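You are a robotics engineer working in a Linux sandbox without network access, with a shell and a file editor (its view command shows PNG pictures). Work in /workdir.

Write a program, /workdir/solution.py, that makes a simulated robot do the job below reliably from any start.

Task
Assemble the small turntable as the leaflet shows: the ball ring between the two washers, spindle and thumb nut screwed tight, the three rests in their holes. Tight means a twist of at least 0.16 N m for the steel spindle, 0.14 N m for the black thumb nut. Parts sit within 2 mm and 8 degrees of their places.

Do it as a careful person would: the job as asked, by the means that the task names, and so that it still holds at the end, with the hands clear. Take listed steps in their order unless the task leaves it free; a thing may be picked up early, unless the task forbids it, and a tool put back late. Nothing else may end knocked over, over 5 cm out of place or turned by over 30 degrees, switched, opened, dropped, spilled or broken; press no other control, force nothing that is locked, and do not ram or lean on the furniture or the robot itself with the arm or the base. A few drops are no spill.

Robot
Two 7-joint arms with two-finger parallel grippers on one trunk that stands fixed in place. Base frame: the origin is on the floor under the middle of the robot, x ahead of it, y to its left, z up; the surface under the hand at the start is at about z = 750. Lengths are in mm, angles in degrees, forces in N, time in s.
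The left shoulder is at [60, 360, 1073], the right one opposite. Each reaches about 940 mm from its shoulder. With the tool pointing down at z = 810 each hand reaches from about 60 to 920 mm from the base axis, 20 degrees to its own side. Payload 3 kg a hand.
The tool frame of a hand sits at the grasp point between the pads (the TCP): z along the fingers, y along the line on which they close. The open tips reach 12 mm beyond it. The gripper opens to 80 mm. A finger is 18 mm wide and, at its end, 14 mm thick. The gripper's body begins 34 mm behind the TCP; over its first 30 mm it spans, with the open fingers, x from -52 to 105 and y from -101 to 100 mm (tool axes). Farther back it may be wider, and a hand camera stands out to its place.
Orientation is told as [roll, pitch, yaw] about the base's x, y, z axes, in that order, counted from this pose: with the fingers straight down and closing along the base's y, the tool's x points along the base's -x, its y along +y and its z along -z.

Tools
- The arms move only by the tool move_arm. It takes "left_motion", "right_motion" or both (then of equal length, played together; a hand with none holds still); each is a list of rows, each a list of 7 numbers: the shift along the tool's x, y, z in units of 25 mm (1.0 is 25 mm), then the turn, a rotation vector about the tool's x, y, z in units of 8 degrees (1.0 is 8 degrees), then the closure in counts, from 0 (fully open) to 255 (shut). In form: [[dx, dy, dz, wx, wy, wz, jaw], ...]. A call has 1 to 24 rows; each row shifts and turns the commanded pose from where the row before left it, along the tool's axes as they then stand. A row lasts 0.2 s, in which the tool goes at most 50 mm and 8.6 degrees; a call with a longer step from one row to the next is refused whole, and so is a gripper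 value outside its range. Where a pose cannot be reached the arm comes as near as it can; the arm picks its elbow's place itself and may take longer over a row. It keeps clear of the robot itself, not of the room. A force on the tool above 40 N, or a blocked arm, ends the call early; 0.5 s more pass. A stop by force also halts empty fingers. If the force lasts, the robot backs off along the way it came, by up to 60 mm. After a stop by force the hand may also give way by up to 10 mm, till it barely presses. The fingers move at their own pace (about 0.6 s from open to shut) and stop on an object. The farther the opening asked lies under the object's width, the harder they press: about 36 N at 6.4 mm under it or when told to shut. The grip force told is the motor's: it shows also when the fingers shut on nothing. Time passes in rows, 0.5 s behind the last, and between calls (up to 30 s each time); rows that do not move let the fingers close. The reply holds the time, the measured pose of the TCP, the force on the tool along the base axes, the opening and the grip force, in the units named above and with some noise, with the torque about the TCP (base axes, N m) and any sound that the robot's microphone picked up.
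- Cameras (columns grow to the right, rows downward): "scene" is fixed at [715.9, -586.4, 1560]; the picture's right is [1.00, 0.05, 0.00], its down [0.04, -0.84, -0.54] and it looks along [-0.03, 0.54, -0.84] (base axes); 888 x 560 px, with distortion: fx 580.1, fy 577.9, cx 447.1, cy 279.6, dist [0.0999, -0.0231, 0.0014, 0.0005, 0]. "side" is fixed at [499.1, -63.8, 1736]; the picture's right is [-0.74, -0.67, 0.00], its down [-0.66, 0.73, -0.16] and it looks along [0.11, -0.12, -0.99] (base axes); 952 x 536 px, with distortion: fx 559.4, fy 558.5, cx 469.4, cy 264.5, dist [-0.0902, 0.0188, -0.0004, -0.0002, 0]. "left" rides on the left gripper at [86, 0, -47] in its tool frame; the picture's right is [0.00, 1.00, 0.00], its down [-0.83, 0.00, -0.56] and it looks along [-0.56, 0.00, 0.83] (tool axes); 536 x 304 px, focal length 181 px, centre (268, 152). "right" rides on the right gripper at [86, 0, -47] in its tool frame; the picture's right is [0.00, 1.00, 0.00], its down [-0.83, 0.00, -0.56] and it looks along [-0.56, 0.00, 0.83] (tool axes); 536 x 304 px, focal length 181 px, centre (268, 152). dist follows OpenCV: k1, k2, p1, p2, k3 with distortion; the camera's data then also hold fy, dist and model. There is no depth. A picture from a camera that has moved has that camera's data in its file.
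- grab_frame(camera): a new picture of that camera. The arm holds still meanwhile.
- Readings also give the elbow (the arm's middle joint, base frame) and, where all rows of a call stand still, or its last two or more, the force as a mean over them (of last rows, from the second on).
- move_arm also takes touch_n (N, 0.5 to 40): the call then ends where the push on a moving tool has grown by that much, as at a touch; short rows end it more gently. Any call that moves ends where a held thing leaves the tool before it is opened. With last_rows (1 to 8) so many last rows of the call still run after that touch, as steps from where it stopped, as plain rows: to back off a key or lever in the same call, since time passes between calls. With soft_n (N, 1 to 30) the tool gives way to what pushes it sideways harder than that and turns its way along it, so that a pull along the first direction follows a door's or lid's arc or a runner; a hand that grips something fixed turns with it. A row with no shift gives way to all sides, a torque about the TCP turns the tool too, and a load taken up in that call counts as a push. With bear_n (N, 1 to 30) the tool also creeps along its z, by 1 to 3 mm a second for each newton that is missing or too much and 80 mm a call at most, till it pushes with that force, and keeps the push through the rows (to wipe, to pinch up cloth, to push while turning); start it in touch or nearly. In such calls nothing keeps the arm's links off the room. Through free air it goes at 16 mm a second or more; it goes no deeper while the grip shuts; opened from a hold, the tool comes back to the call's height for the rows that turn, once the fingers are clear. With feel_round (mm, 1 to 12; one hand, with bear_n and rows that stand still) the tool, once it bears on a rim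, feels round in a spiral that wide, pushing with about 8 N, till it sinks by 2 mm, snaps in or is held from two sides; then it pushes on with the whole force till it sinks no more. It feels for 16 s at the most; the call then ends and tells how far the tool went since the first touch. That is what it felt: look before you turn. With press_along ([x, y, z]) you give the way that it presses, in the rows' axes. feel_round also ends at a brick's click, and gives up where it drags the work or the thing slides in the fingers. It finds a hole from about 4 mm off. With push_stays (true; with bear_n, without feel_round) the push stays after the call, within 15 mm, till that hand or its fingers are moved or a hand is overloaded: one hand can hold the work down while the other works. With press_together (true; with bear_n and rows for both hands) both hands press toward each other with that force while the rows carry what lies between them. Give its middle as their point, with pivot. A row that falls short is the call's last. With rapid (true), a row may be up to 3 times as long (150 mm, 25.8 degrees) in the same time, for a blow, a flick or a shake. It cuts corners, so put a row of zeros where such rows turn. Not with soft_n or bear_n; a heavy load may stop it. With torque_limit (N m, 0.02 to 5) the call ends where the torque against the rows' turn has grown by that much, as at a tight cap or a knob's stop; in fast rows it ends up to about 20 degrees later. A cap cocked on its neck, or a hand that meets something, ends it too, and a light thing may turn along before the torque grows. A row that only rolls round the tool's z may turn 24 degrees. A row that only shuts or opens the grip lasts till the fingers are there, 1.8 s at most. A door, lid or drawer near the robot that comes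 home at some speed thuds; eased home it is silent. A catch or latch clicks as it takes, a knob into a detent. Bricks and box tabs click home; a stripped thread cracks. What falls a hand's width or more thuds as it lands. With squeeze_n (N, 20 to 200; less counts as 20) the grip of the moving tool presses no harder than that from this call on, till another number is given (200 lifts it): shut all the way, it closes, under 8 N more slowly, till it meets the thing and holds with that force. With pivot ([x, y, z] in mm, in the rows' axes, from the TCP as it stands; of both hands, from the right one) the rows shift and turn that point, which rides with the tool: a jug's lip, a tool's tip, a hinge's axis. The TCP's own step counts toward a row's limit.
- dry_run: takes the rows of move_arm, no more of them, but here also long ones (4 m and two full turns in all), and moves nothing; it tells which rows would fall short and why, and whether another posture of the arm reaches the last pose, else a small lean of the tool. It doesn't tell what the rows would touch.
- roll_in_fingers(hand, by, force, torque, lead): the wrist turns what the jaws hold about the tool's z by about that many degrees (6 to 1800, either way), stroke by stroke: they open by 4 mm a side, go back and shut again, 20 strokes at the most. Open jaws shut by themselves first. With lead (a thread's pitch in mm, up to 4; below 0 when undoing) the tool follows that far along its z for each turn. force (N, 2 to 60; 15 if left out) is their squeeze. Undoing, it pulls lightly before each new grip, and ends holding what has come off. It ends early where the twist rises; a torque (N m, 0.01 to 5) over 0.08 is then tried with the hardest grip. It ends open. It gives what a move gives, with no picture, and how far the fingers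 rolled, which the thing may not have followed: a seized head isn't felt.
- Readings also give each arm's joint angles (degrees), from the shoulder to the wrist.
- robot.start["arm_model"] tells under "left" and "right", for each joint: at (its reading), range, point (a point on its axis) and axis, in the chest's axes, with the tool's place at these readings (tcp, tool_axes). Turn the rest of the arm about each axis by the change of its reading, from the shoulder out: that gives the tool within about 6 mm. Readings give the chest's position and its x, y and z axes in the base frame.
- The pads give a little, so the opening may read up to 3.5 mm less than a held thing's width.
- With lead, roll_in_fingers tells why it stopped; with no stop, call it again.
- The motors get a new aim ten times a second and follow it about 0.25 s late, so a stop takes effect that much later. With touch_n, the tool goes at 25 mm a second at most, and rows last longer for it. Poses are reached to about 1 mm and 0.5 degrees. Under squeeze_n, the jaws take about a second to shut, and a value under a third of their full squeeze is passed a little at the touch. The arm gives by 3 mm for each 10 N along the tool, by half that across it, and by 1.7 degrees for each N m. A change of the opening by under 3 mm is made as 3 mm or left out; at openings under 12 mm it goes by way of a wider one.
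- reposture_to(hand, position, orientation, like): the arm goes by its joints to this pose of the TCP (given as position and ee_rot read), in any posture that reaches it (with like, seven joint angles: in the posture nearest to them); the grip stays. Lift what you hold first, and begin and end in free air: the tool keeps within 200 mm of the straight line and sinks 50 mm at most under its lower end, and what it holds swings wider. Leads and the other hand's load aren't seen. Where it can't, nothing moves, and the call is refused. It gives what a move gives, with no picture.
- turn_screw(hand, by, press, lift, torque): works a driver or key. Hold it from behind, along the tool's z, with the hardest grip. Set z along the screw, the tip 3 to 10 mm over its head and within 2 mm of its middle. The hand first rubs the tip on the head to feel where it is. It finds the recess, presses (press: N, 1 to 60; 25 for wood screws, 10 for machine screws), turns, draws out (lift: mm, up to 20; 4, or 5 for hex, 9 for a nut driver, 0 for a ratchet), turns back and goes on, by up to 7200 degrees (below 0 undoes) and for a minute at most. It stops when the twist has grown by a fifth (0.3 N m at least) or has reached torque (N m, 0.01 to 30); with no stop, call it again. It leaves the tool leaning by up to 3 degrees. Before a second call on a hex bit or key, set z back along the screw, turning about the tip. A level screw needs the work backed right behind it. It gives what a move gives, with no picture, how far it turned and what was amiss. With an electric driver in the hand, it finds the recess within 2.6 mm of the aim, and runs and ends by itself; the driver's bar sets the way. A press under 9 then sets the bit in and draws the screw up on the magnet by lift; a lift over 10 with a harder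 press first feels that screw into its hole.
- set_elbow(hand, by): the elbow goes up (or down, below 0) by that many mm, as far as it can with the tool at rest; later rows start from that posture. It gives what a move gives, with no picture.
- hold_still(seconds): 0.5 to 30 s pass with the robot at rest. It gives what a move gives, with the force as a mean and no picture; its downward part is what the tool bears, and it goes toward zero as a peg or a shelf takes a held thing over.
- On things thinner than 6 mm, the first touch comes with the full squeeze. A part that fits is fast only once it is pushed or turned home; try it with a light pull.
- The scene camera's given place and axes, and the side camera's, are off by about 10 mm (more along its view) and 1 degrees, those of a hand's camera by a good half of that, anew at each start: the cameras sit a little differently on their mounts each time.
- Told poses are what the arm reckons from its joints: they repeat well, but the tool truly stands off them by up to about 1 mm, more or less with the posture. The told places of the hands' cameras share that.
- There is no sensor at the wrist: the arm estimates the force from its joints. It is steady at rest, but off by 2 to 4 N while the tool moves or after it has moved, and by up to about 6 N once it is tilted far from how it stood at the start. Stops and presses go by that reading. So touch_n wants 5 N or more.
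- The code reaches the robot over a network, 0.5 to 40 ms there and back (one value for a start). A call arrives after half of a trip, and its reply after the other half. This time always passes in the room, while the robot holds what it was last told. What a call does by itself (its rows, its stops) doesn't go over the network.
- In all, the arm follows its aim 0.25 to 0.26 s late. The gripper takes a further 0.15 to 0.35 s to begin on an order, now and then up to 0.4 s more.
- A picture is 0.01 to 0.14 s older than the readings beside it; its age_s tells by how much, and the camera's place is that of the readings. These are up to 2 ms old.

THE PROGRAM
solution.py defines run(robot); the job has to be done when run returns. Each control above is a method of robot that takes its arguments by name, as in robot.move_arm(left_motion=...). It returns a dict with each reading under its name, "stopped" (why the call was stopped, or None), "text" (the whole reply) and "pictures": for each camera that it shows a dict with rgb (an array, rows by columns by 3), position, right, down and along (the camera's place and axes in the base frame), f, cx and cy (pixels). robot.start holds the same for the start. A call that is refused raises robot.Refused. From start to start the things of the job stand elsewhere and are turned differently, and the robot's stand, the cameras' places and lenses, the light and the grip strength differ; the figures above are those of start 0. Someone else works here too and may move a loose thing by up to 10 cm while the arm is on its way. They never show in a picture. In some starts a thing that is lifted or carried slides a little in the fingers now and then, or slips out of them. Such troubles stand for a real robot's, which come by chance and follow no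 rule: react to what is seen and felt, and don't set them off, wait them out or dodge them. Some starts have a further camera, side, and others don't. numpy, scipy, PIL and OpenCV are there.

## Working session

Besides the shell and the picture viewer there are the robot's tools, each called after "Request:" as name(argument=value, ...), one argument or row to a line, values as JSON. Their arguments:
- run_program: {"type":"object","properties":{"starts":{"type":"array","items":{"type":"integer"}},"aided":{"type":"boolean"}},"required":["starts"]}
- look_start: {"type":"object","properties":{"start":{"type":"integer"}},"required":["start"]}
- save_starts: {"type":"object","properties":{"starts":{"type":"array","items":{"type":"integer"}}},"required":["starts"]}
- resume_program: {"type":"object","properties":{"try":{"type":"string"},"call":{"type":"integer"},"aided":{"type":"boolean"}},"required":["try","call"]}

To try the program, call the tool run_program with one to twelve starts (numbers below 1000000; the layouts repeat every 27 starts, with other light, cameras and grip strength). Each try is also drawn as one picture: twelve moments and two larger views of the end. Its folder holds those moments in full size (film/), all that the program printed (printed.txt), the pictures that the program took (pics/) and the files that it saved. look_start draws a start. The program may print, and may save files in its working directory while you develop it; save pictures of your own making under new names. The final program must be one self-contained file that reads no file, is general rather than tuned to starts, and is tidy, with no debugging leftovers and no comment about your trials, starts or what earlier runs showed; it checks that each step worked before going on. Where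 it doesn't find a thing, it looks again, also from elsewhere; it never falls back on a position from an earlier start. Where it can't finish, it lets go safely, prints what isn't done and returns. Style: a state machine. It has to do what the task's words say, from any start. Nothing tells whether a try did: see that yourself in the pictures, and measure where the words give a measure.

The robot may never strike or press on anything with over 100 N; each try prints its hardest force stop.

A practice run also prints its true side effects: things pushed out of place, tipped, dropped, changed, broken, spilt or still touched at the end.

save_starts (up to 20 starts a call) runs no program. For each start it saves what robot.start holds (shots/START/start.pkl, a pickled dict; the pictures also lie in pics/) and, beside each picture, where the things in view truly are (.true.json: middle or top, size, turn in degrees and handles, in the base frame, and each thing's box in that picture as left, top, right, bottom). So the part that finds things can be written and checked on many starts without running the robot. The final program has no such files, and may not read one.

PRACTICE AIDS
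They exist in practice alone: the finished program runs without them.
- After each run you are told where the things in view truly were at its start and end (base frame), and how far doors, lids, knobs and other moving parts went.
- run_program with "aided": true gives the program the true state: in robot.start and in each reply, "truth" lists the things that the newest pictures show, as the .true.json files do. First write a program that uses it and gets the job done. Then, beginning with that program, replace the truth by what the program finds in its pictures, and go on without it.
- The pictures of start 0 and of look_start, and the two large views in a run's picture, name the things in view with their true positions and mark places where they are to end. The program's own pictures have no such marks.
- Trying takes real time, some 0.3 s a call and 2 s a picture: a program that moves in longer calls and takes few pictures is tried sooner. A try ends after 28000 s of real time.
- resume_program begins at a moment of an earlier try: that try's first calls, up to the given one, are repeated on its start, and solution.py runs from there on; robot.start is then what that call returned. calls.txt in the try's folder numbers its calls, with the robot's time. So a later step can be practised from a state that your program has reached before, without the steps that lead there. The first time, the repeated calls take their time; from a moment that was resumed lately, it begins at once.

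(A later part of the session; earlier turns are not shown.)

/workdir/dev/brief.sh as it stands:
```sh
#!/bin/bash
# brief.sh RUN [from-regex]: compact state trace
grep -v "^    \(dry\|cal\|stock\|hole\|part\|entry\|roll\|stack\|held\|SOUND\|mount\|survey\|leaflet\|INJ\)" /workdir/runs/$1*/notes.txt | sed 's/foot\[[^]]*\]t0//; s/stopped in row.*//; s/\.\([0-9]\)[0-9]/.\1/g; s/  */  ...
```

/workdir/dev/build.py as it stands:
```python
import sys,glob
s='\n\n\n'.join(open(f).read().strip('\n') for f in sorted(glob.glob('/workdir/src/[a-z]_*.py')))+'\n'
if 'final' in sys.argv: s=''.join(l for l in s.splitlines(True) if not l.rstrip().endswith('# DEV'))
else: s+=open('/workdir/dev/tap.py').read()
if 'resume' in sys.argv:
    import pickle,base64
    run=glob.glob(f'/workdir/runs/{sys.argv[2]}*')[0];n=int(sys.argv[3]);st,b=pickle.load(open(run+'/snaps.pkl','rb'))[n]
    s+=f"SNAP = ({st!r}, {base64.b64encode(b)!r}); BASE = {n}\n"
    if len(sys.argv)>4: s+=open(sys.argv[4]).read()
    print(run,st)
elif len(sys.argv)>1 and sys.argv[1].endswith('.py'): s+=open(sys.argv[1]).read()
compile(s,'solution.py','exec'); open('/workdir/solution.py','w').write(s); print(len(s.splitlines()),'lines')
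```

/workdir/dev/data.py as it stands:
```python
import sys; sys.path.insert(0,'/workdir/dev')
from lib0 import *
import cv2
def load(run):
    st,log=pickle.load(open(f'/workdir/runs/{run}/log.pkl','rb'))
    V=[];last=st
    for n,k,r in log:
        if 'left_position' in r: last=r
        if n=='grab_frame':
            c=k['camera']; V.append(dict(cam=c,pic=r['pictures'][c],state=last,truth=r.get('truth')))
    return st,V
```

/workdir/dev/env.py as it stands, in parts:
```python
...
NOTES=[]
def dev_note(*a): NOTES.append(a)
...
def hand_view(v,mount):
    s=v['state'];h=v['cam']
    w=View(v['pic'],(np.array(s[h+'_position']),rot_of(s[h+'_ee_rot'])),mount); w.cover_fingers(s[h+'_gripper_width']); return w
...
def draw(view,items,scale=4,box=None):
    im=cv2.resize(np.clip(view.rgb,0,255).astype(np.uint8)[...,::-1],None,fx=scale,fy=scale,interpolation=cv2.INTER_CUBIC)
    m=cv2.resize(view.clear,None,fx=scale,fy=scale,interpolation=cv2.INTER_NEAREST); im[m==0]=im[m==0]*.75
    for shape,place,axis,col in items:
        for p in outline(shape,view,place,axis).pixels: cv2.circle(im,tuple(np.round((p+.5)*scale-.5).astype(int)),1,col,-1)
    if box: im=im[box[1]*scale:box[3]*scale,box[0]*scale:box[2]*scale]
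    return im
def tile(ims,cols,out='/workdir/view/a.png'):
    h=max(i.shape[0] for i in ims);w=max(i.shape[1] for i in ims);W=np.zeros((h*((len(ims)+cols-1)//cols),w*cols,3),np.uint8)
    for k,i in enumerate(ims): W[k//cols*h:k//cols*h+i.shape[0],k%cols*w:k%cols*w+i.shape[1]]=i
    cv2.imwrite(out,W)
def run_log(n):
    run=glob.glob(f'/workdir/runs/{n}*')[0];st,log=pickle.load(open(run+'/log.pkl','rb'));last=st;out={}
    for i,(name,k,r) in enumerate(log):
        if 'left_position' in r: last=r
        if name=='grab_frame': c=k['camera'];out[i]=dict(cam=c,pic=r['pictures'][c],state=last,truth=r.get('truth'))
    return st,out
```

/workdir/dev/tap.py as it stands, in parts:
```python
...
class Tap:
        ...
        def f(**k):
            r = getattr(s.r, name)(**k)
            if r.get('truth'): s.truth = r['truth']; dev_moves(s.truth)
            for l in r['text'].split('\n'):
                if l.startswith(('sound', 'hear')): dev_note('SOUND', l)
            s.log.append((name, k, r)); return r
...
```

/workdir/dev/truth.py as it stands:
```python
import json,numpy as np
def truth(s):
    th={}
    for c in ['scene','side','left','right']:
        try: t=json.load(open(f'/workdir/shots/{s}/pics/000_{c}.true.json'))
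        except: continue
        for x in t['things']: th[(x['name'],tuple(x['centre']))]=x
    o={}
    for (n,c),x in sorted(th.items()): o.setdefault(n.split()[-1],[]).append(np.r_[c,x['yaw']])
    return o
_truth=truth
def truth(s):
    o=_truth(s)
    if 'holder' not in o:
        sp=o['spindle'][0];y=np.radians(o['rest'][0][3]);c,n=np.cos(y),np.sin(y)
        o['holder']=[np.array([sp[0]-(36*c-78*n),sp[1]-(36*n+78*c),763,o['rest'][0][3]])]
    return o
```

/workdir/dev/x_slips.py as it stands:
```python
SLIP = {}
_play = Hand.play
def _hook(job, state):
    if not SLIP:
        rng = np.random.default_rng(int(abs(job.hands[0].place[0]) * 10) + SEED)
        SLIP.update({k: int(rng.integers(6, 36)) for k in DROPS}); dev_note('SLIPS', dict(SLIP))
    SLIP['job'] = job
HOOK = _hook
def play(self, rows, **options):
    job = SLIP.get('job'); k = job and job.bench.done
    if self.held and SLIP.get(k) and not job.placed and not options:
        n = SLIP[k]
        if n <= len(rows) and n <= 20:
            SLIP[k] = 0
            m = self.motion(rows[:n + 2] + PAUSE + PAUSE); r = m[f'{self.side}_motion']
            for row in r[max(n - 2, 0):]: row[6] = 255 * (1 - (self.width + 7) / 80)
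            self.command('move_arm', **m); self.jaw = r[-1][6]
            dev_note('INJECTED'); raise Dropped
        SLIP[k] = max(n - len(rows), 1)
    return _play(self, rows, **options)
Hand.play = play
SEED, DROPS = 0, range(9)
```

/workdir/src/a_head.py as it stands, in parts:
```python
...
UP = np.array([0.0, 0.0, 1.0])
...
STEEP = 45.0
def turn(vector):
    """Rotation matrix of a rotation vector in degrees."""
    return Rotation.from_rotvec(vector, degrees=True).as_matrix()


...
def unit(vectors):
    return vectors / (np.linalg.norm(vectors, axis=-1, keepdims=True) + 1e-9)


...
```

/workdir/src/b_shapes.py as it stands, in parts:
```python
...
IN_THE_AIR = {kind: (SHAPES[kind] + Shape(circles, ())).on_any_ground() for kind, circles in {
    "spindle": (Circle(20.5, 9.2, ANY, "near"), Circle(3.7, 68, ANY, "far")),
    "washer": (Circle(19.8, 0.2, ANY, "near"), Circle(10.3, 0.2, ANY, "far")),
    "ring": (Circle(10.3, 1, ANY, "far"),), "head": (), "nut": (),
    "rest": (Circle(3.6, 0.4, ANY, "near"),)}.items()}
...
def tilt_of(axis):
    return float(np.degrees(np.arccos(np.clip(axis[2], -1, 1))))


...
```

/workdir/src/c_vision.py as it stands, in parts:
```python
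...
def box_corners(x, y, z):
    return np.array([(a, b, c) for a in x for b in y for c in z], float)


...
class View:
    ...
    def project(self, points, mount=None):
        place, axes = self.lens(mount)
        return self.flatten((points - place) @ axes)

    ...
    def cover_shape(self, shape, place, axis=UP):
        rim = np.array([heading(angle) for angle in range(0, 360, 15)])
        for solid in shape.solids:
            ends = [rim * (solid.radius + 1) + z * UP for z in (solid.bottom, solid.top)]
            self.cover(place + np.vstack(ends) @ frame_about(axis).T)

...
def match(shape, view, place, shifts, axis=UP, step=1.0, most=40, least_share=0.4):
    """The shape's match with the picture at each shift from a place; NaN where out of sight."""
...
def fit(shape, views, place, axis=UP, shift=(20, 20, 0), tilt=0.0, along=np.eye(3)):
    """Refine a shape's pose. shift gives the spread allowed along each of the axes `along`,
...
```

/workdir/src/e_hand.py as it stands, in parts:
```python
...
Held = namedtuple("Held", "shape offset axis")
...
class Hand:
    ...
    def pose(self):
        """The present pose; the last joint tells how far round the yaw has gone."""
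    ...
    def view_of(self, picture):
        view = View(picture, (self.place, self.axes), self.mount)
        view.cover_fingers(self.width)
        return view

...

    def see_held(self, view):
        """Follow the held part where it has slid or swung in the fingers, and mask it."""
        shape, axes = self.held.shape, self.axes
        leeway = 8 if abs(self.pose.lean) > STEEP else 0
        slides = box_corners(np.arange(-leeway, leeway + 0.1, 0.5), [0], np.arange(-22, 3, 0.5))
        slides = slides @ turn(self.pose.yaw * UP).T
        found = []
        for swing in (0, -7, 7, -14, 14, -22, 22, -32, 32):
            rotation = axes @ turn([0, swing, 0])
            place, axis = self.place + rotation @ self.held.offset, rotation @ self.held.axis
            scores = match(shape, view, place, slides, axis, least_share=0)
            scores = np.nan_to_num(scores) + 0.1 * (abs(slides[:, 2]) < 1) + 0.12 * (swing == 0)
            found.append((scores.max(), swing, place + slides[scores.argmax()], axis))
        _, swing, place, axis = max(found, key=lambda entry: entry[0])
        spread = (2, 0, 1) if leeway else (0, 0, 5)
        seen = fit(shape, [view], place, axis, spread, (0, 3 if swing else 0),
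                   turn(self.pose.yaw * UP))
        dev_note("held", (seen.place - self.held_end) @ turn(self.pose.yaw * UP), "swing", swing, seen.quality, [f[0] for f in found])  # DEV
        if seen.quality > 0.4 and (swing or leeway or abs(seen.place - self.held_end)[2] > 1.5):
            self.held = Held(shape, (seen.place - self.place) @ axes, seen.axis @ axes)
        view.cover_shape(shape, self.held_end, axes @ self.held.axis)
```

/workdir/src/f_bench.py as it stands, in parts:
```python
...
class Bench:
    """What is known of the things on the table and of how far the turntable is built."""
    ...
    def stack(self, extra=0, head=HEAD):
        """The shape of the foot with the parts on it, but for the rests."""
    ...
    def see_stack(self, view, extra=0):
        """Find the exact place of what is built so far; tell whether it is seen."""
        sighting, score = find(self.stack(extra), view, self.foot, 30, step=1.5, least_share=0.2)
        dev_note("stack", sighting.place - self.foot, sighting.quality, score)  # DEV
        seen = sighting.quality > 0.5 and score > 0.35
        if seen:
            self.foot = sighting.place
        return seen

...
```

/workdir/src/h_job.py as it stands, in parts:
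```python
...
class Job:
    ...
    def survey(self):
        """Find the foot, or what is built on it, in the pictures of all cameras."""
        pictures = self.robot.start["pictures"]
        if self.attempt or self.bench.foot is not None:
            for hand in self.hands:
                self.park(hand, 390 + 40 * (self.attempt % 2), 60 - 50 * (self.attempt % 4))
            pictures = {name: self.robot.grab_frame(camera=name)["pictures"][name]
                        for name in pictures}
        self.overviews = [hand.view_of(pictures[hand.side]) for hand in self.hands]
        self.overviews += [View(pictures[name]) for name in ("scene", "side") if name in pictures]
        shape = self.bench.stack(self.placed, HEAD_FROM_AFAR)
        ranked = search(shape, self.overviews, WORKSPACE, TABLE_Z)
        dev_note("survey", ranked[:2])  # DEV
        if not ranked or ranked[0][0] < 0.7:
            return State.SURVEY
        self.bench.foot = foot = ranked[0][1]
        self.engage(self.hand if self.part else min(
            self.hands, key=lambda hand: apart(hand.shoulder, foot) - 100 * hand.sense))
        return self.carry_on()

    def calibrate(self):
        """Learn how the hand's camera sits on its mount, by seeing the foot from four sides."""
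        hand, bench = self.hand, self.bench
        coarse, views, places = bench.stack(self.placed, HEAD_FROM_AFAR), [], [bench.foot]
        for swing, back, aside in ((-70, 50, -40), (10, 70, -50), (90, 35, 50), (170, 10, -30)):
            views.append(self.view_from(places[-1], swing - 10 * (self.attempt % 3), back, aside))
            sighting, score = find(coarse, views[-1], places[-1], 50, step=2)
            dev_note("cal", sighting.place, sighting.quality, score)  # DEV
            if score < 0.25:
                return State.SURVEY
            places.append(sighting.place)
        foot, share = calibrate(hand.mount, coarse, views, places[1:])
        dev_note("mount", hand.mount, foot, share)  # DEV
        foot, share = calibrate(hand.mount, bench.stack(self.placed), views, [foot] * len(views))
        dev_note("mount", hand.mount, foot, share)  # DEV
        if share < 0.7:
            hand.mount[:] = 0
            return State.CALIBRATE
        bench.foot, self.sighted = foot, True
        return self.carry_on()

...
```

```bash
cd /workdir; cat > dev/t_cal.py <<'E'
exec(open('/workdir/dev/env.py').read())
st,v=run_log('034');ks=sorted(v)[:4];m=np.array([0.6,1.33,-8.75,-0.33,-0.21,0.12]);views=[hand_view(v[k],m) for k in ks]
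b=Bench();b.done=8;b.foot=np.array([587.43,113.04,750])
def crop(view,c,items=(),r=95,scale=4):
    u,w=np.clip(view.project(c).astype(int),[r,r],[536-r,304-r]);return draw(view,items,scale,(u-r,w-r,u+r,w+r))
if __name__=='__main__':
  for i in range(3): print(calibrate(m,b.stack(),views,[b.foot]*4),m)
  tile([crop(w,b.foot+69*UP,[(b.stack(),b.foot,UP,(0,0,255))]) for w in views],2)
E
python dev/t_cal.py; grep "stack\|held" runs/034*/notes.txt | cut -c1-90
```

```text
(array([587.43, 113.04, 750.  ]), 0.7153846153846154) [ 0.59  1.32 -8.74 -0.34 -0.21  0.13]
(array([587.43, 113.04, 750.  ]), 0.7153846153846154) [ 0.59  1.32 -8.75 -0.34 -0.21  0.13]
(array([587.43, 113.04, 750.  ]), 0.7153846153846154) [ 0.59  1.33 -8.74 -0.34 -0.21  0.13]
    held [-15.66  -0.01  -6.02] swing 22 0.61 (0.86 0.71 0.72 0.57 0.77 0.49 0.89 0.36 0.6
    stack [ 0.09  0.34 -0.  ] 0.80 0.35
```

View /workdir/view/a.png

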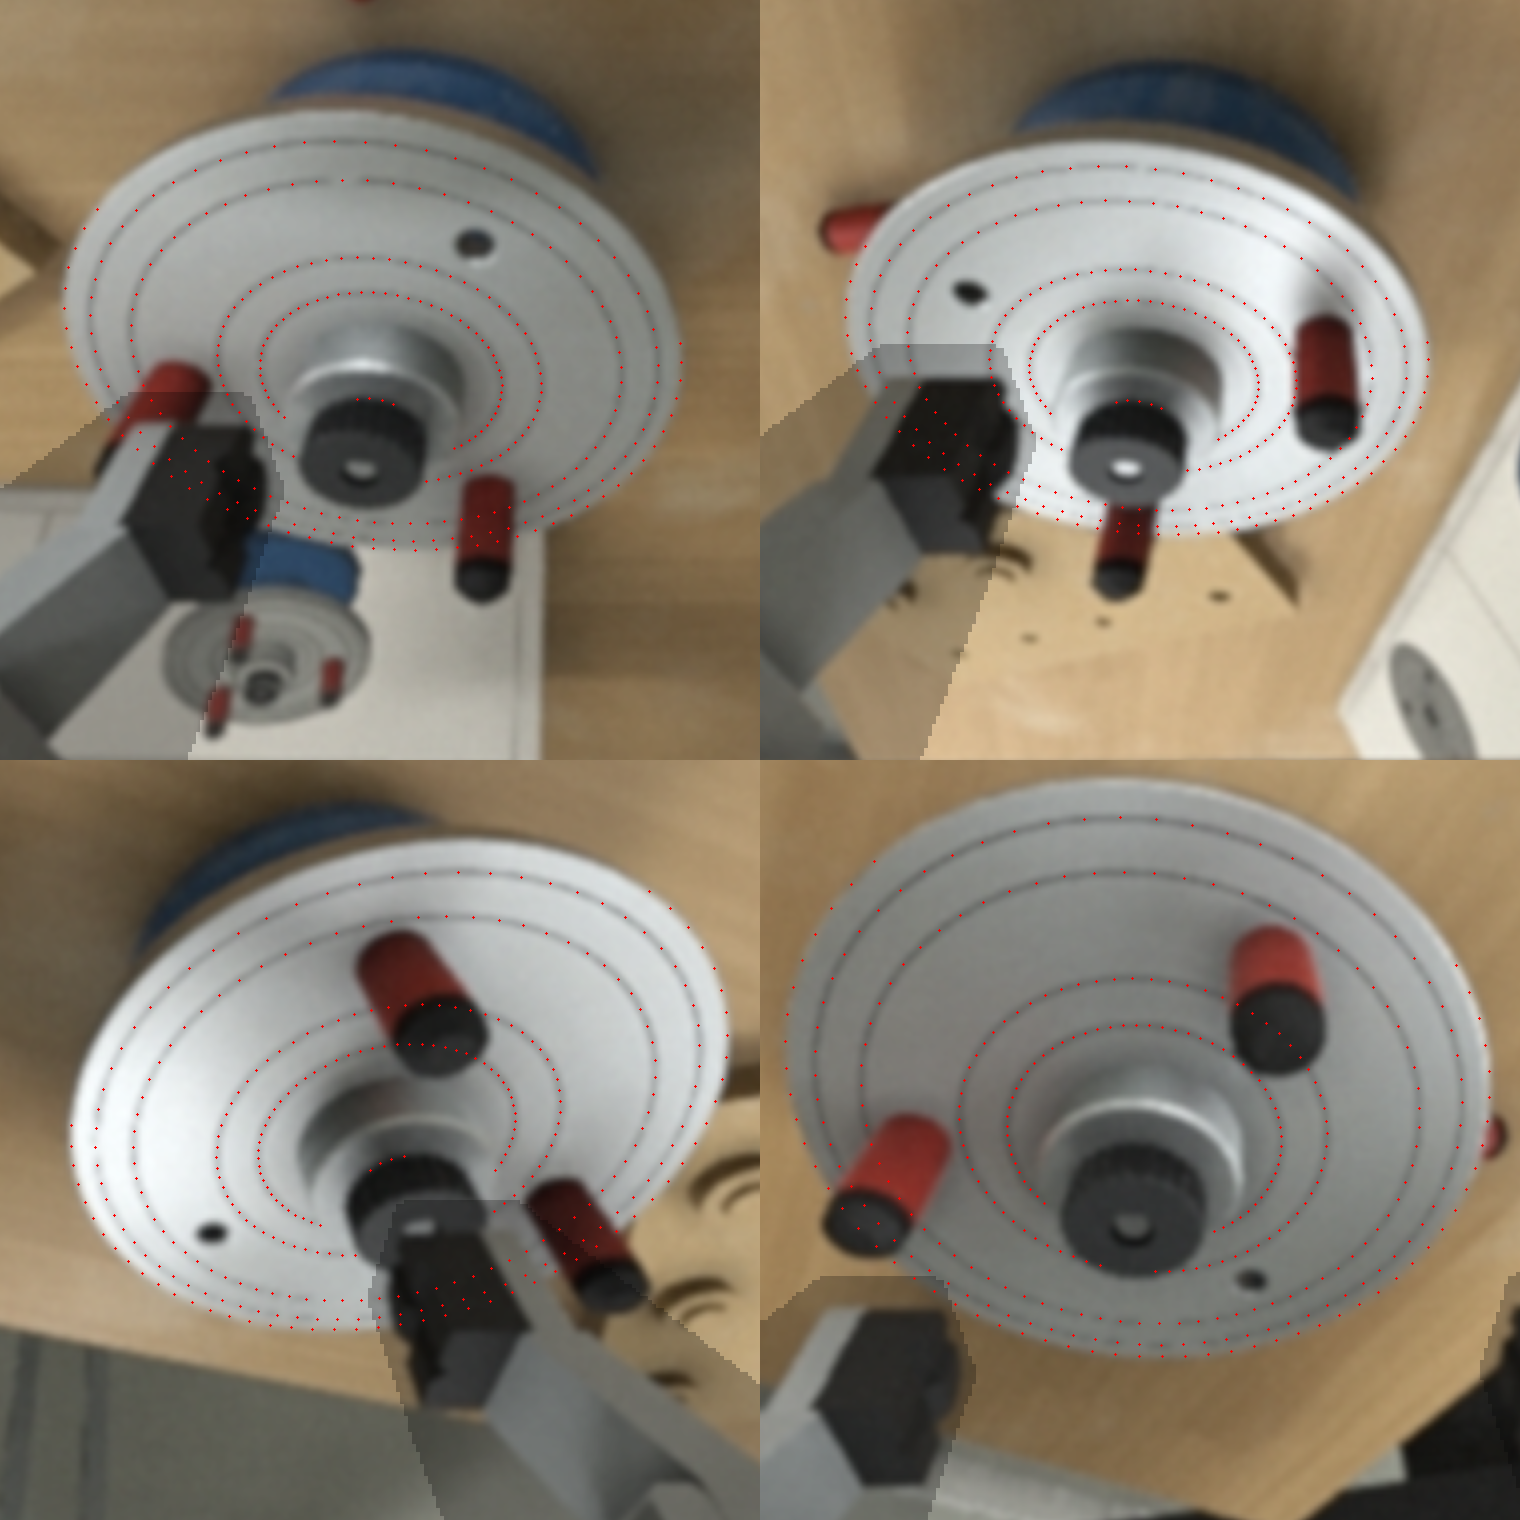

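```bash
cd /workdir; cat > dev/t_h.py <<'E'
__name__='x';exec(open('/workdir/dev/t_cal.py').read())
k=sorted(v)[8];print(sorted(v),[(t['name'],t['centre'],t['tilt']) for t in v[k]['truth'] if 'rest' in t['name']],v[k]['state']['left_position'],v[k]['state']['left_ee_rot'])
snaps=pickle.load(open(glob.glob('/workdir/runs/034*')[0]+'/snaps.pkl','rb'))
w=hand_view(v[k],m);P,A=w.tool;ax=unit(np.array([np.sin(np.radians(75)),0,-np.cos(np.radians(75))]));off=np.array([0,0,0])
c=[np.array(t['centre']) for t in v[k]['truth'] if 'rest' in t['name'] and t['centre'][2]>850][0]
tile([draw(w,[(IN_THE_AIR['rest'],c-20*UP,UP,(0,255,0))],3,(130,60,406,304))],1)
E
python dev/t_h.py
```

```text
[21, 23, 25, 27, 50, 64, 66, 68, 90, 100, 105] [('red pot rest', [602.0, 161.0, 830.0], 0), ('red pot rest', [474.0, 37.0, 758.0], 90), ('red pot rest', [622.0, 77.0, 830.0], 0)] [462.5, 37.8, 815.3] [-0.1, -14.9, 0.8]Traceback (most recent call last):
  File "/workdir/dev/t_h.py", line 5, in <module>
    c=[np.array(t['centre']) for t in v[k]['truth'] if 'rest' in t['name'] and t['centre'][2]>850][0]
      ~~~~~~~~~~~~~~~~~~~~~~~~~~~~~~~~~~~~~~~~~~~~~~~~~~~~~~~~~~~~~~~~~~~~~~~~~~~~~~~~~~~~~~~~~~~~^^^
IndexError: list index out of range
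```

View /workdir/view/a.png

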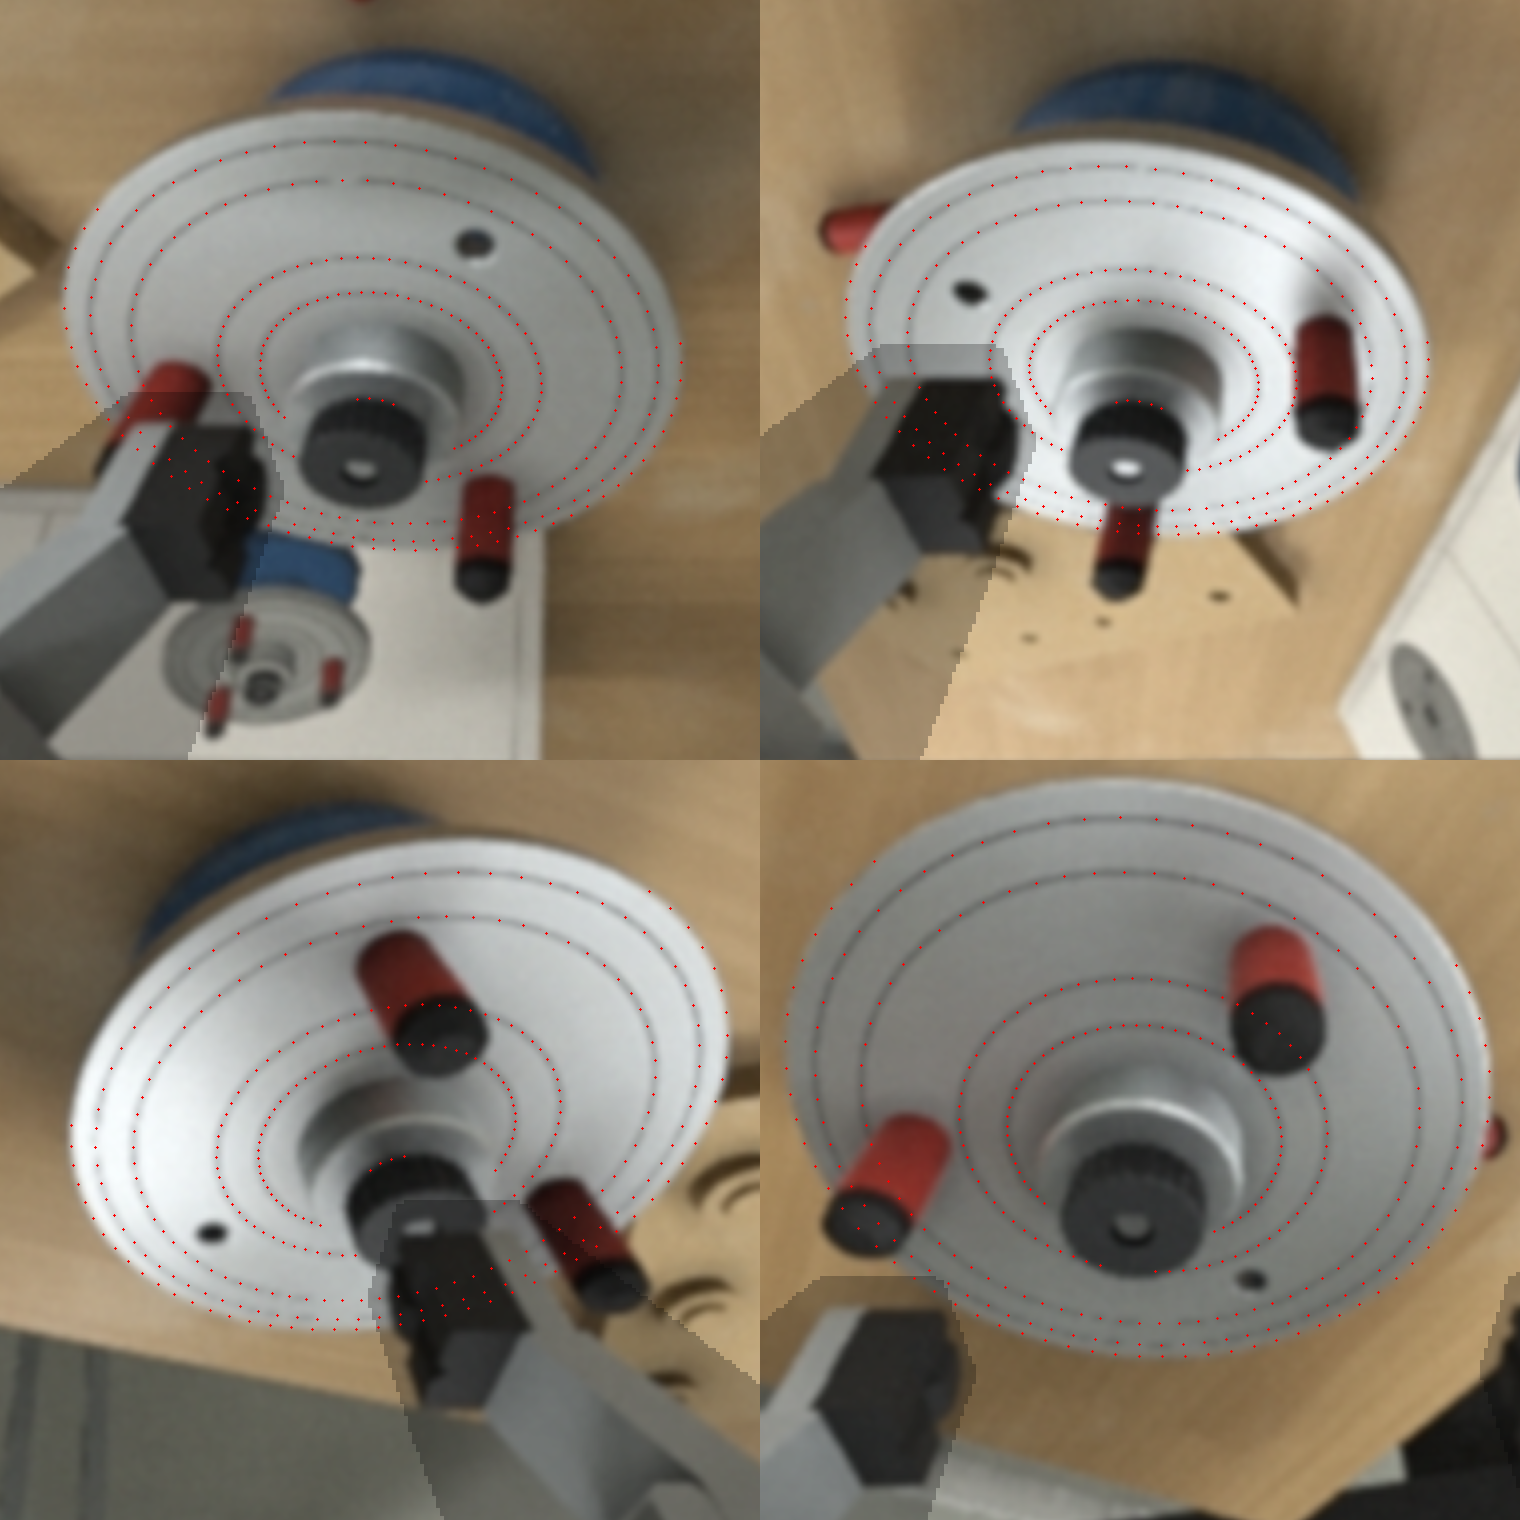

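```bash
cd /workdir; sed -i 's/sorted(v)\[8\]/sorted(v)[9]/' dev/t_h.py; python dev/t_h.py
```

```text
[21, 23, 25, 27, 50, 64, 66, 68, 90, 100, 105] [('red pot rest', [602.0, 161.0, 830.0], 0), ('red pot rest', [489.0, 51.0, 874.0], 1), ('red pot rest', [622.0, 77.0, 830.0], 0)] [483.9, 46.6, 884.1] [0.6, 75.2, -134.8]
```

View /workdir/view/a.png

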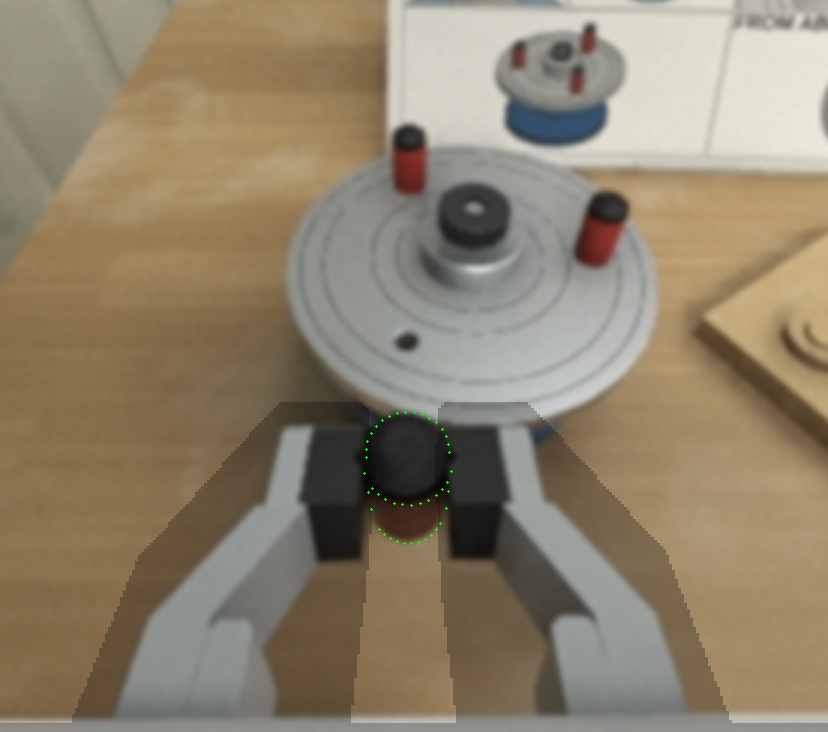

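```bash
cd /workdir; python - <<'E'
def sub(f,a,b,n=1):
    s=open(f).read(); assert s.count(a)==n,(f,a,s.count(a)); open(f,'w').write(s.replace(a,b))
H='src/e_hand.py';s=open(H).read()
s=s[:s.index('    def see_held(self')]+'''    def see_held(self, view):
        """Follow the held part where it has slid or swung in the fingers, and mask it."""
        shape, axes, along = self.held.shape, self.axes, turn(self.pose.yaw * UP)
        leeway = 8 if abs(self.pose.lean) > STEEP else 0
        slides = box_corners(np.arange(-leeway, leeway + 0.1, 0.5), [0], np.arange(-22, 3, 0.5))
        slides, found = slides @ along.T, []
        for swing in (0, -7, 7, -14, 14, -22, 22, -32, 32):
            rotation = axes @ turn([0, swing, 0])
            place, axis = self.place + rotation @ self.held.offset, rotation @ self.held.axis
            scores = np.nan_to_num(match(shape, view, place, slides, axis, least_share=0))
            scores += 0.1 * (abs(slides[:, 2]) < 1)
            seen = fit(shape, [view], place + slides[scores.argmax()], axis,
                       (2, 0, 1) if leeway else (0, 0, 5), (0, 3 if swing else 0), along)
            found.append((scores.max() + seen.quality + 0.4 * (swing == 0), swing, seen))
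        _, swing, seen = max(found, key=lambda entry: entry[0])
        dev_note("held", (seen.place - self.held_end) @ along, "swing", swing, seen.quality, [f[0] for f in found])  # DEV
        if seen.quality > 0.4 and (swing or leeway or abs(seen.place - self.held_end)[2] > 1.5):
            self.held = Held(shape, (seen.place - self.place) @ axes, seen.axis @ axes)
        view.cover_shape(shape, self.held_end, axes @ self.held.axis)
'''
open(H,'w').write(s)
sub('src/f_bench.py','score > 0.35','score > 0.2')
sub('src/h_job.py','if share < 0.7:','if share < 0.55:')
sub('src/h_job.py','''            pictures = {name: self.robot.grab_frame(camera=name)["pictures"][name]
                        for name in pictures}''','''            pictures = {name: self.robot.grab_frame(camera=name)["pictures"][name]
                        for name in {"left", "right", "scene", *pictures}}''')
E
cat > dev/t_held2.py <<'E'
exec(open('/workdir/dev/env.py').read())
import io
class _Old(tuple):
    def __new__(c,*a): return tuple.__new__(c,a)
class U(pickle.Unpickler):
    def persistent_load(s,k): return None if k=='robot' else s.readings if k=='readings' else _Old if k=='Pick' else globals()[k]
def jobs(run,state):
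    st,log=pickle.load(open(run+'/log.pkl','rb'));snaps=pickle.load(open(run+'/snaps.pkl','rb'));base=min(snaps)
    marks=[int(m[1]) for m in re.finditer(rf'#(\d+) \S+ \S+ \S+ {state}',open(run+'/notes.txt').read())]
    for n in marks:
        if n not in snaps: continue
        end=min([k for k in snaps if k>n],default=10**6)-base
        g=[i for i in range(n-base,min(end,len(log))) if log[i][0]=='grab_frame']
        if not g: continue
        r=dict(st)
        for i in range(g[0]):
            if 'left_position' in log[i][2]: r=log[i][2]
        u=U(io.BytesIO(snaps[n][1]));u.readings=dict(r);yield n,u.load(),log[g[0]][2]
if __name__=='__main__':
  errs=[]
  for run in sorted(glob.glob('/workdir/runs/0*')):
    if int(run.split('/')[-1][:3])<int(sys.argv[1]): continue
    for n,job,rep in jobs(run,'ALIGN'):
        h=job.hand
        if not h.held or not rep.get('truth'): continue
        v=h.view_of(rep['pictures'][h.side]);h.see_held(v);c=h.held_end+h.axes@h.held.axis*h.held.shape.height/2
        ts=[t for t in rep['truth'] if t['name'].endswith(job.part.kind)]
        if not ts: continue
        t=min(ts,key=lambda t:np.linalg.norm(t['centre']-c));e=c-t['centre'];tl=tilt_of(h.axes@h.held.axis);tt=min(t['tilt'],180-t['tilt']);errs.append(e)
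        if np.linalg.norm(e)>2.2 or abs(tl-tt)>3 or abs(h.pose.lean)>45 or NOTES[-1][3]: print(run[-11:],n,job.part.kind,'lean%.0f'%h.pose.lean,'err',e.round(1),'tilt %.0f/%d'%(tl,tt),NOTES[-1][1].round(1),NOTES[-1][3],np.array(NOTES[-1][5]).round(2)[:7])
  print(len(errs),np.std(errs,0))
E
python dev/t_held2.py 29
```

```text
/029_start4 204 nut lean-0 err [ 1.   1.3 -1.5] tilt 0/0 [-0. -0.  1.] 0 [2.48 1.94 1.89 1.28 1.18 1.01 1.  ]
/031_start8 528 rest lean-68 err [-0.9  0.4  1.2] tilt 0/0 [0.3 0.  0.4] 0 [2.25 1.43 1.11 1.24 1.65 1.13 1.69]
032_start11 68 spindle lean-76 err [ 0.8 -0.9  0.2] tilt 0/1 [1.3 0.  0.5] 0 [1.23 0.96 0.93 0.71 0.76 0.79 0.82]
/033_start0 451 rest lean-75 err [-0.7  0.3  1.5] tilt 0/0 [ 0.  -0.   1.1] 0 [2.32 1.39 1.5  1.38 1.57 0.88 1.58]
034_start11 669 rest lean-75 err [ 0.1  0.7 -0.6] tilt 0/1 [ 0.7 -0.  -0.7] 0 [2.14 1.34 1.68 1.18 1.41 0.81 1.5 ]
56 [0.61 0.57 0.53]
```

```bash
cd /workdir; sed -i 's/rng.integers(6, 36)/rng.integers(7, 25)/' dev/x_slips.py; python dev/build.py dev/x_slips.py
```

```text
1960 lines
```

Request:
run_program(
  starts=[12,14,20,24],
  aided=true,
)

```text
start 12: the program ran to its end; ended at 1445 s after 627 calls; force stops 0; side effects: none; picture: runs/035_start12/film.png
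truly, at the start (base frame, mm): iron turntable foot middle [692.0, 64.0, 767.0], turned -135.0 degrees; steel washer middle [668.0, -167.0, 776.0], turned -48.0 degrees; brass ball ring middle [768.0, -76.0, 777.0], turned -48.0 degrees; steel washer middle [718.0, -121.0, 776.0], turned -48.0 degrees; turntable head middle [420.0, 102.0, 761.0], turned -15.0 degrees; red pot rest middle [775.0, -169.0, 777.0], turned -48.0 degrees; red pot rest middle [741.0, -200.0, 777.0], turned -48.0 degrees; red pot rest middle [707.0, -231.0, 777.0], turned -48.0 degrees; steel spindle middle [825.0, -124.0, 791.0], turned 132.0 degrees; black thumb nut middle [533.0, -57.0, 755.0], turned 1.0 degrees; small turntable leaflet middle [799.0, 286.0, 883.0], turned -45.0 degrees; parts holder middle [743.0, -149.0, 763.0], turned -48.0 degrees
truly, at the end (base frame, mm): iron turntable foot middle [691.0, 65.0, 767.0], turned -137.0 degrees; steel washer middle [691.0, 64.0, 808.0], turned -24.0 degrees; brass ball ring middle [691.0, 65.0, 803.0], turned -34.0 degrees; steel washer middle [691.0, 65.0, 798.0], turned -34.0 degrees; turntable head middle [691.0, 65.0, 821.0], turned -31.0 degrees; red pot rest middle [717.0, 107.0, 830.0], turned -24.0 degrees; red pot rest middle [642.0, 65.0, 830.0], turned -86.0 degrees; red pot rest middle [716.0, 21.0, 830.0], turned 28.0 degrees; steel spindle middle [691.0, 65.0, 809.0], turned -120.0 degrees; black thumb nut middle [691.0, 65.0, 840.0], turned 16.0 degrees
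The spindle has slipped out of the fingers.
The spindle is tight: the twist rose to 0.28 N m.
The washer has slipped out of the fingers.
The ring has slipped out of the fingers.
The washer has slipped out of the fingers.
The head has slipped out of the fingers.
The head has slipped out of the fingers.
The nut has slipped out of the fingers.
The nut is tight: the twist rose to 0.26 N m.
The rest has slipped out of the fingers.
The rest has slipped out of the fingers.
The rest has slipped out of the fingers.
The turntable is assembled.

start 14: the program ran to its end; ended at 1640 s after 611 calls; force stops 0; side effects: none; picture: runs/035_start14/film.png
truly, at the start (base frame, mm): iron turntable foot middle [583.0, -137.0, 767.0], turned 125.0 degrees; steel washer middle [695.0, -301.0, 776.0], turned -30.0 degrees; brass ball ring middle [764.0, -183.0, 777.0], turned -30.0 degrees; steel washer middle [730.0, -242.0, 776.0], turned -30.0 degrees; turntable head middle [508.0, 51.0, 761.0], turned -57.0 degrees; red pot rest middle [799.0, -271.0, 777.0], turned -30.0 degrees; red pot rest middle [776.0, -311.0, 777.0], turned -30.0 degrees; red pot rest middle [752.0, -350.0, 777.0], turned -30.0 degrees; steel spindle middle [833.0, -212.0, 791.0], turned 150.0 degrees; black thumb nut middle [414.0, -76.0, 755.0], turned -84.0 degrees; small turntable leaflet middle [822.0, 129.0, 883.0], turned -31.0 degrees; parts holder middle [763.0, -261.0, 763.0], turned -30.0 degrees
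truly, at the end (base frame, mm): iron turntable foot middle [582.0, -138.0, 767.0], turned 120.0 degrees; steel washer middle [583.0, -139.0, 808.0], turned -15.0 degrees; brass ball ring middle [583.0, -139.0, 803.0], turned -165.0 degrees; steel washer middle [583.0, -138.0, 798.0], turned -29.0 degrees; turntable head middle [582.0, -138.0, 821.0], turned -91.0 degrees; red pot rest middle [814.0, 11.0, 758.0], turned 51.0 degrees; red pot rest middle [632.0, -139.0, 830.0], turned -31.0 degrees; red pot rest middle [558.0, -95.0, 830.0], turned -87.0 degrees; steel spindle middle [582.0, -138.0, 809.0], turned -97.0 degrees; black thumb nut middle [582.0, -138.0, 840.0], turned -96.0 degrees; door middle [475.0, 899.0, 999.0], turned to 0.0 degrees (shut 0.0, open 100.0)
truly, parts that move: door turns from 0 (shut) to 100 (open) degrees: 0 at the start, 0 to 0 on the way, 0 at the end
The spindle has slipped out of the fingers.
The spindle is tight: the twist rose to 0.28 N m.
The washer has slipped out of the fingers.
The ring has slipped out of the fingers.
The washer has slipped out of the fingers.
The head has slipped out of the fingers.
The nut has slipped out of the fingers.
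The nut is tight: the twist rose to 0.26 N m.
The rest has slipped out of the fingers.
The rest has slipped out of the fingers.
Not finished: PLAN was tried 10 times. Still to fit: rest.

start 20: the program ran to its end; ended at 1934 s after 749 calls; force stops 0; side effects: none; picture: runs/035_start20/film.png
truly, at the start (base frame, mm): iron turntable foot middle [493.0, -408.0, 767.0], turned -172.0 degrees; steel washer middle [358.0, -592.0, 776.0], turned -107.0 degrees; brass ball ring middle [489.0, -631.0, 777.0], turned -107.0 degrees; steel washer middle [423.0, -611.0, 776.0], turned -107.0 degrees; turntable head middle [396.0, -215.0, 761.0], turned 137.0 degrees; red pot rest middle [412.0, -685.0, 777.0], turned -107.0 degrees; red pot rest middle [368.0, -672.0, 777.0], turned -107.0 degrees; red pot rest middle [324.0, -658.0, 777.0], turned -107.0 degrees; steel spindle middle [477.0, -705.0, 791.0], turned 73.0 degrees; black thumb nut middle [334.0, -436.0, 755.0], turned -177.0 degrees; parts holder middle [412.0, -648.0, 763.0], turned -107.0 degrees; small turntable leaflet middle [727.0, -524.0, 883.0], turned -88.0 degrees
truly, at the end (base frame, mm): iron turntable foot middle [491.0, -408.0, 767.0], turned -176.0 degrees; steel washer middle [491.0, -408.0, 808.0], turned -33.0 degrees; brass ball ring middle [492.0, -407.0, 803.0], turned -67.0 degrees; steel washer middle [491.0, -408.0, 798.0], turned 161.0 degrees; turntable head middle [491.0, -408.0, 821.0], turned -137.0 degrees; red pot rest middle [526.0, -444.0, 830.0], turned 121.0 degrees; red pot rest middle [506.0, -360.0, 830.0], turned -64.0 degrees; red pot rest middle [443.0, -419.0, 830.0], turned 111.0 degrees; steel spindle middle [491.0, -408.0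, 809.0], turned -157.0 degrees; black thumb nut middle [491.0, -408.0, 840.0], turned -179.0 degrees; parts holder middle [412.0, -648.0, 763.0], turned -107.0 degrees
The spindle has slipped out of the fingers.
The spindle is tight: the twist rose to 0.28 N m.
The washer has slipped out of the fingers.
The ring has slipped out of the fingers.
The washer has slipped out of the fingers.
The head has slipped out of the fingers.
GRASP was cut short: the right hand did not get to [ 334. -437.  789.]
GRASP was cut short: the right hand did not get to [ 334. -437.  789.]
GRASP was cut short: the right hand did not get to [ 335. -437.  789.]
APPROACH was cut short: the right hand did not get to [ 334. -438.  814.]
APPROACH was cut short: the right hand did not get to [ 334. -437.  814.]
APPROACH was cut short: the right hand did not get to [ 333. -436.  815.]
The nut has slipped out of the fingers.
The nut is tight: the twist rose to 0.26 N m.
The rest has slipped out of the fingers.
The rest has slipped out of the fingers.
The rest has slipped out of the fingers.
SET_DOWN was cut short: the right hand did not get to [ 398. -215.  799.]
The turntable is assembled.

start 24: the program ran to its end; ended at 1488 s after 595 calls; force stops 0; side effects: none; picture: runs/035_start24/film.png
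truly, at the start (base frame, mm): iron turntable foot middle [648.0, -40.0, 767.0], turned -104.0 degrees; steel washer middle [699.0, -220.0, 776.0], turned -42.0 degrees; brass ball ring middle [790.0, -119.0, 777.0], turned -42.0 degrees; steel washer middle [745.0, -170.0, 776.0], turned -42.0 degrees; turntable head middle [507.0, 111.0, 761.0], turned 92.0 degrees; red pot rest middle [806.0, -212.0, 777.0], turned -42.0 degrees; red pot rest middle [775.0, -246.0, 777.0], turned -42.0 degrees; red pot rest middle [744.0, -280.0, 777.0], turned -42.0 degrees; steel spindle middle [852.0, -162.0, 791.0], turned 138.0 degrees; black thumb nut middle [548.0, -120.0, 755.0], turned -139.0 degrees; small turntable leaflet middle [855.0, 158.0, 883.0], turned -39.0 degrees; parts holder middle [773.0, -195.0, 763.0], turned -42.0 degrees
truly, at the end (base frame, mm): iron turntable foot middle [648.0, -40.0, 767.0], turned -105.0 degrees; steel washer middle [648.0, -40.0, 808.0], turned -47.0 degrees; brass ball ring middle [648.0, -40.0, 803.0], turned -23.0 degrees; steel washer middle [648.0, -40.0, 798.0], turned -33.0 degrees; turntable head middle [648.0, -40.0, 821.0], turned 65.0 degrees; red pot rest middle [689.0, -12.0, 830.0], turned -30.0 degrees; red pot rest middle [652.0, -91.0, 830.0], turned 37.0 degrees; red pot rest middle [603.0, -19.0, 830.0], turned -134.0 degrees; steel spindle middle [648.0, -40.0, 809.0], turned -130.0 degrees; black thumb nut middle [648.0, -40.0, 840.0], turned 131.0 degrees; door middle [511.0, 935.0, 999.0], turned to 0.0 degrees (shut 0.0, open 100.0)
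truly, parts that move: door turns from 0 (shut) to 100 (open) degrees: 0 at the start, 0 to 0 on the way, 0 at the end
The spindle has slipped out of the fingers.
The spindle is tight: the twist rose to 0.28 N m.
The washer has slipped out of the fingers.
The ring has slipped out of the fingers.
The washer has slipped out of the fingers.
The head has slipped out of the fingers.
The nut has slipped out of the fingers.
The nut is tight: the twist rose to 0.26 N m.
The rest has slipped out of the fingers.
The rest has slipped out of the fingers.
The rest has slipped out of the fingers.
The turntable is assembled.
```

```bash
cd /workdir; grep -h "short\|BLOCKED" runs/035_start20/notes.txt | grep -v dry | cut -c1-260 | head -16; W=140 dev/brief.sh 035_start20 | grep -A12 "5 nut PLAN" | grep "plan" ; echo; W=140 dev/brief.sh 035_start14 | grep -B1 -A1 "DROPPED" | tail -4;  W=140 dev/brief.sh 035_start14 | tail -7; for r in runs/035*; do grep -c "" $r/notes.txt; grep -h "early\|head turn\|felt" $r/notes.txt | cut -c1-90 | tr '\n' ';'; done
```

```text
    short ([ 335.4 -436.8  812.8] -15.10 -0.10) (right joints allow a turn about the tool's z of: [90.0, 0.0] chest position: [0.2, 0.0, 1073.0] chest axes: [[1.0, 0.0, -0.0001], [0.0, 1.0, -0.0001], [0.0001, 0.0001, 1.0]])
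    BLOCKED the right hand did not get to [ 334. -437.  789.] None ([ 335.4 -437.2  813.5] -15.10 -0.10)
    short ([ 333.8 -436.5  815.1] 15.10 -0.10) (right joints allow a turn about the tool's z of: [120.0, 0.0] chest position: [0.1, -0.1, 1073.0] chest axes: [[1.0, 0.0, 0.0], [0.0, 1.0, 0.0], [0.0, 0.0, 1.0]])
    BLOCKED the right hand did not get to [ 334. -437.  789.] None ([ 333.8 -436.6  815.1] 15.10 -0.10)
    short ([ 334.3 -437.3  812.9] 44.90 -0.10) (right joints allow a turn about the tool's z of: [150.0, 0.0] chest position: [0.2, 0.0, 1073.0] chest axes: [[1.0, 0.0, -0.0001], [0.0, 1.0, -0.0001], [0.0001, 0.0001, 1.0]])
    BLOCKED the right hand did not get to [ 335. -437.  789.] None ([ 334.8 -438.1  814.8] 44.90 -0.10)
    short ([ 337.1 -439.3  875.3] -112.56 -7.50) (right joints allow a turn about the tool's z of: [0.0, -50.0] chest position: [0.3, 0.0, 1073.0] chest axes: [[1.0, 0.0, -0.0002], [0.0, 1.0, -0.0001], [0.0002, 0.0001, 1.0]])
    BLOCKED the right hand did not get to [ 334. -438.  814.] None ([ 337.1 -438.8  887.6] -110.96 -7.50)
    short ([ 337.  -437.1  865. ] 147.01 -7.90) (right joints allow a turn about the tool's z of: [330.0, 0.0] chest position: [0.1, -0.1, 1073.0] chest axes: [[1.0, 0.0, 0.0001], [0.0, 1.0, -0.0001], [-0.0001, 0.0001, 1.0]])
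    BLOCKED the right hand did not get to [ 334. -437.  814.] None ([ 336.6 -437.5  887.5] 145.60 -7.70)
    short ([ 342.1 -440.3  878.7] -12.43 10.00) (right joints allow a turn about the tool's z of: [170.0, -150.0] chest position: [0.2, -0.1, 1073.0] chest axes: [[1.0, 0.0, -0.0001], [0.0, 1.0, 0.0], [0.0001, 0.0, 1.0]])
    BLOCKED the right hand did not get to [ 333. -436.  815.] None ([ 340.8 -439.1  887.1] -8.88 9.50)
    short ([ 400.9 -228.5  891.3] 180.82 -23.00) (right joints allow a turn about the tool's z of: [330.0, 0.0] chest position: [0.1, -0.1, 1073.0] chest axes: [[1.0, 0.0, 0.0], [0.0, 1.0, 0.0], [0.0, 0.0, 1.0]])
    BLOCKED the right hand did not get to [ 398. -215.  799.] None ([ 401.  -228.4  891.3] 180.86 -22.70)
 plan 20.2 ([ 334.8 -436.7 764. ] -15.0 0) (right (28 44.0 7) None)
 plan 20.7 ([ 333.9 -436.8 764. ] 15.0 0) (right (28 44.0 7) None)
 plan 21.2 ([ 334.4 -437.0 764. ] 45.0 0) (right (28 44.0 7) None)
 plan 35.7 ([ 334.0 -437.9 763.9] -120.0 -8) (right (28 44.0 7) None)
 plan 36.7 ([ 333.7 -436.6 763.9] 150.0 -8) (right (28 44.0 7) None)
 plan 40.5 ([ 333.2 -435.8 764.7] -45.0 15) (right (28 44.0 7) None)
 plan 50.2 ([ 334.5 -437.1 764. ] -15.0 0) (right (28 44.0 7) None)

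--
#407 t1130 7 rest RECOVER 
 DROPPED [ 622. -177.5 899.1] None
#408 t1131 7 rest HUNT 
#600 t1596 8 rest PLAN rest[814, 11, 758]t90 rest[632, -139, 830]t0 rest[558, -95, 830]t0
 plan inf None None
#602 t1610 8 rest HUNT 
 hunt (([830.0 -0.6 757.5] 90.0 0.8) ([797.4 25.9 757.4] 90.0 0.6) ([827.4 11.7 742.5] 39.1 0.3) ([802.5 28.9 756.4] 90.0 0.3) ([676.4 133.6
 truth rest[814, 11, 758]t90 rest[632, -139, 830]t0 rest[558, -95, 830]t0
 found [814.4 11.9 757.5] [-0.7 0.6 -0. ]
#609 t1628 8 rest GIVE_UP rest[814, 11, 758]t90 rest[632, -139, 830]t0 rest[558, -95, 830]t0
504
    head turn 0;    head turn 0;462
    head turn 0;567
    head turn 60;    head turn 0;    felt [ 3.32  2.02 -2.18] (chest position: [0.1, -0.1, 1073.0] chest axes: [[1.0, 0.0, ;    head turn 60;    head turn 0;437
    felt [-0.16  7.03 -1.52] (the right tool went since the first touch: [0.8, 6.1, -6.5] ;
```

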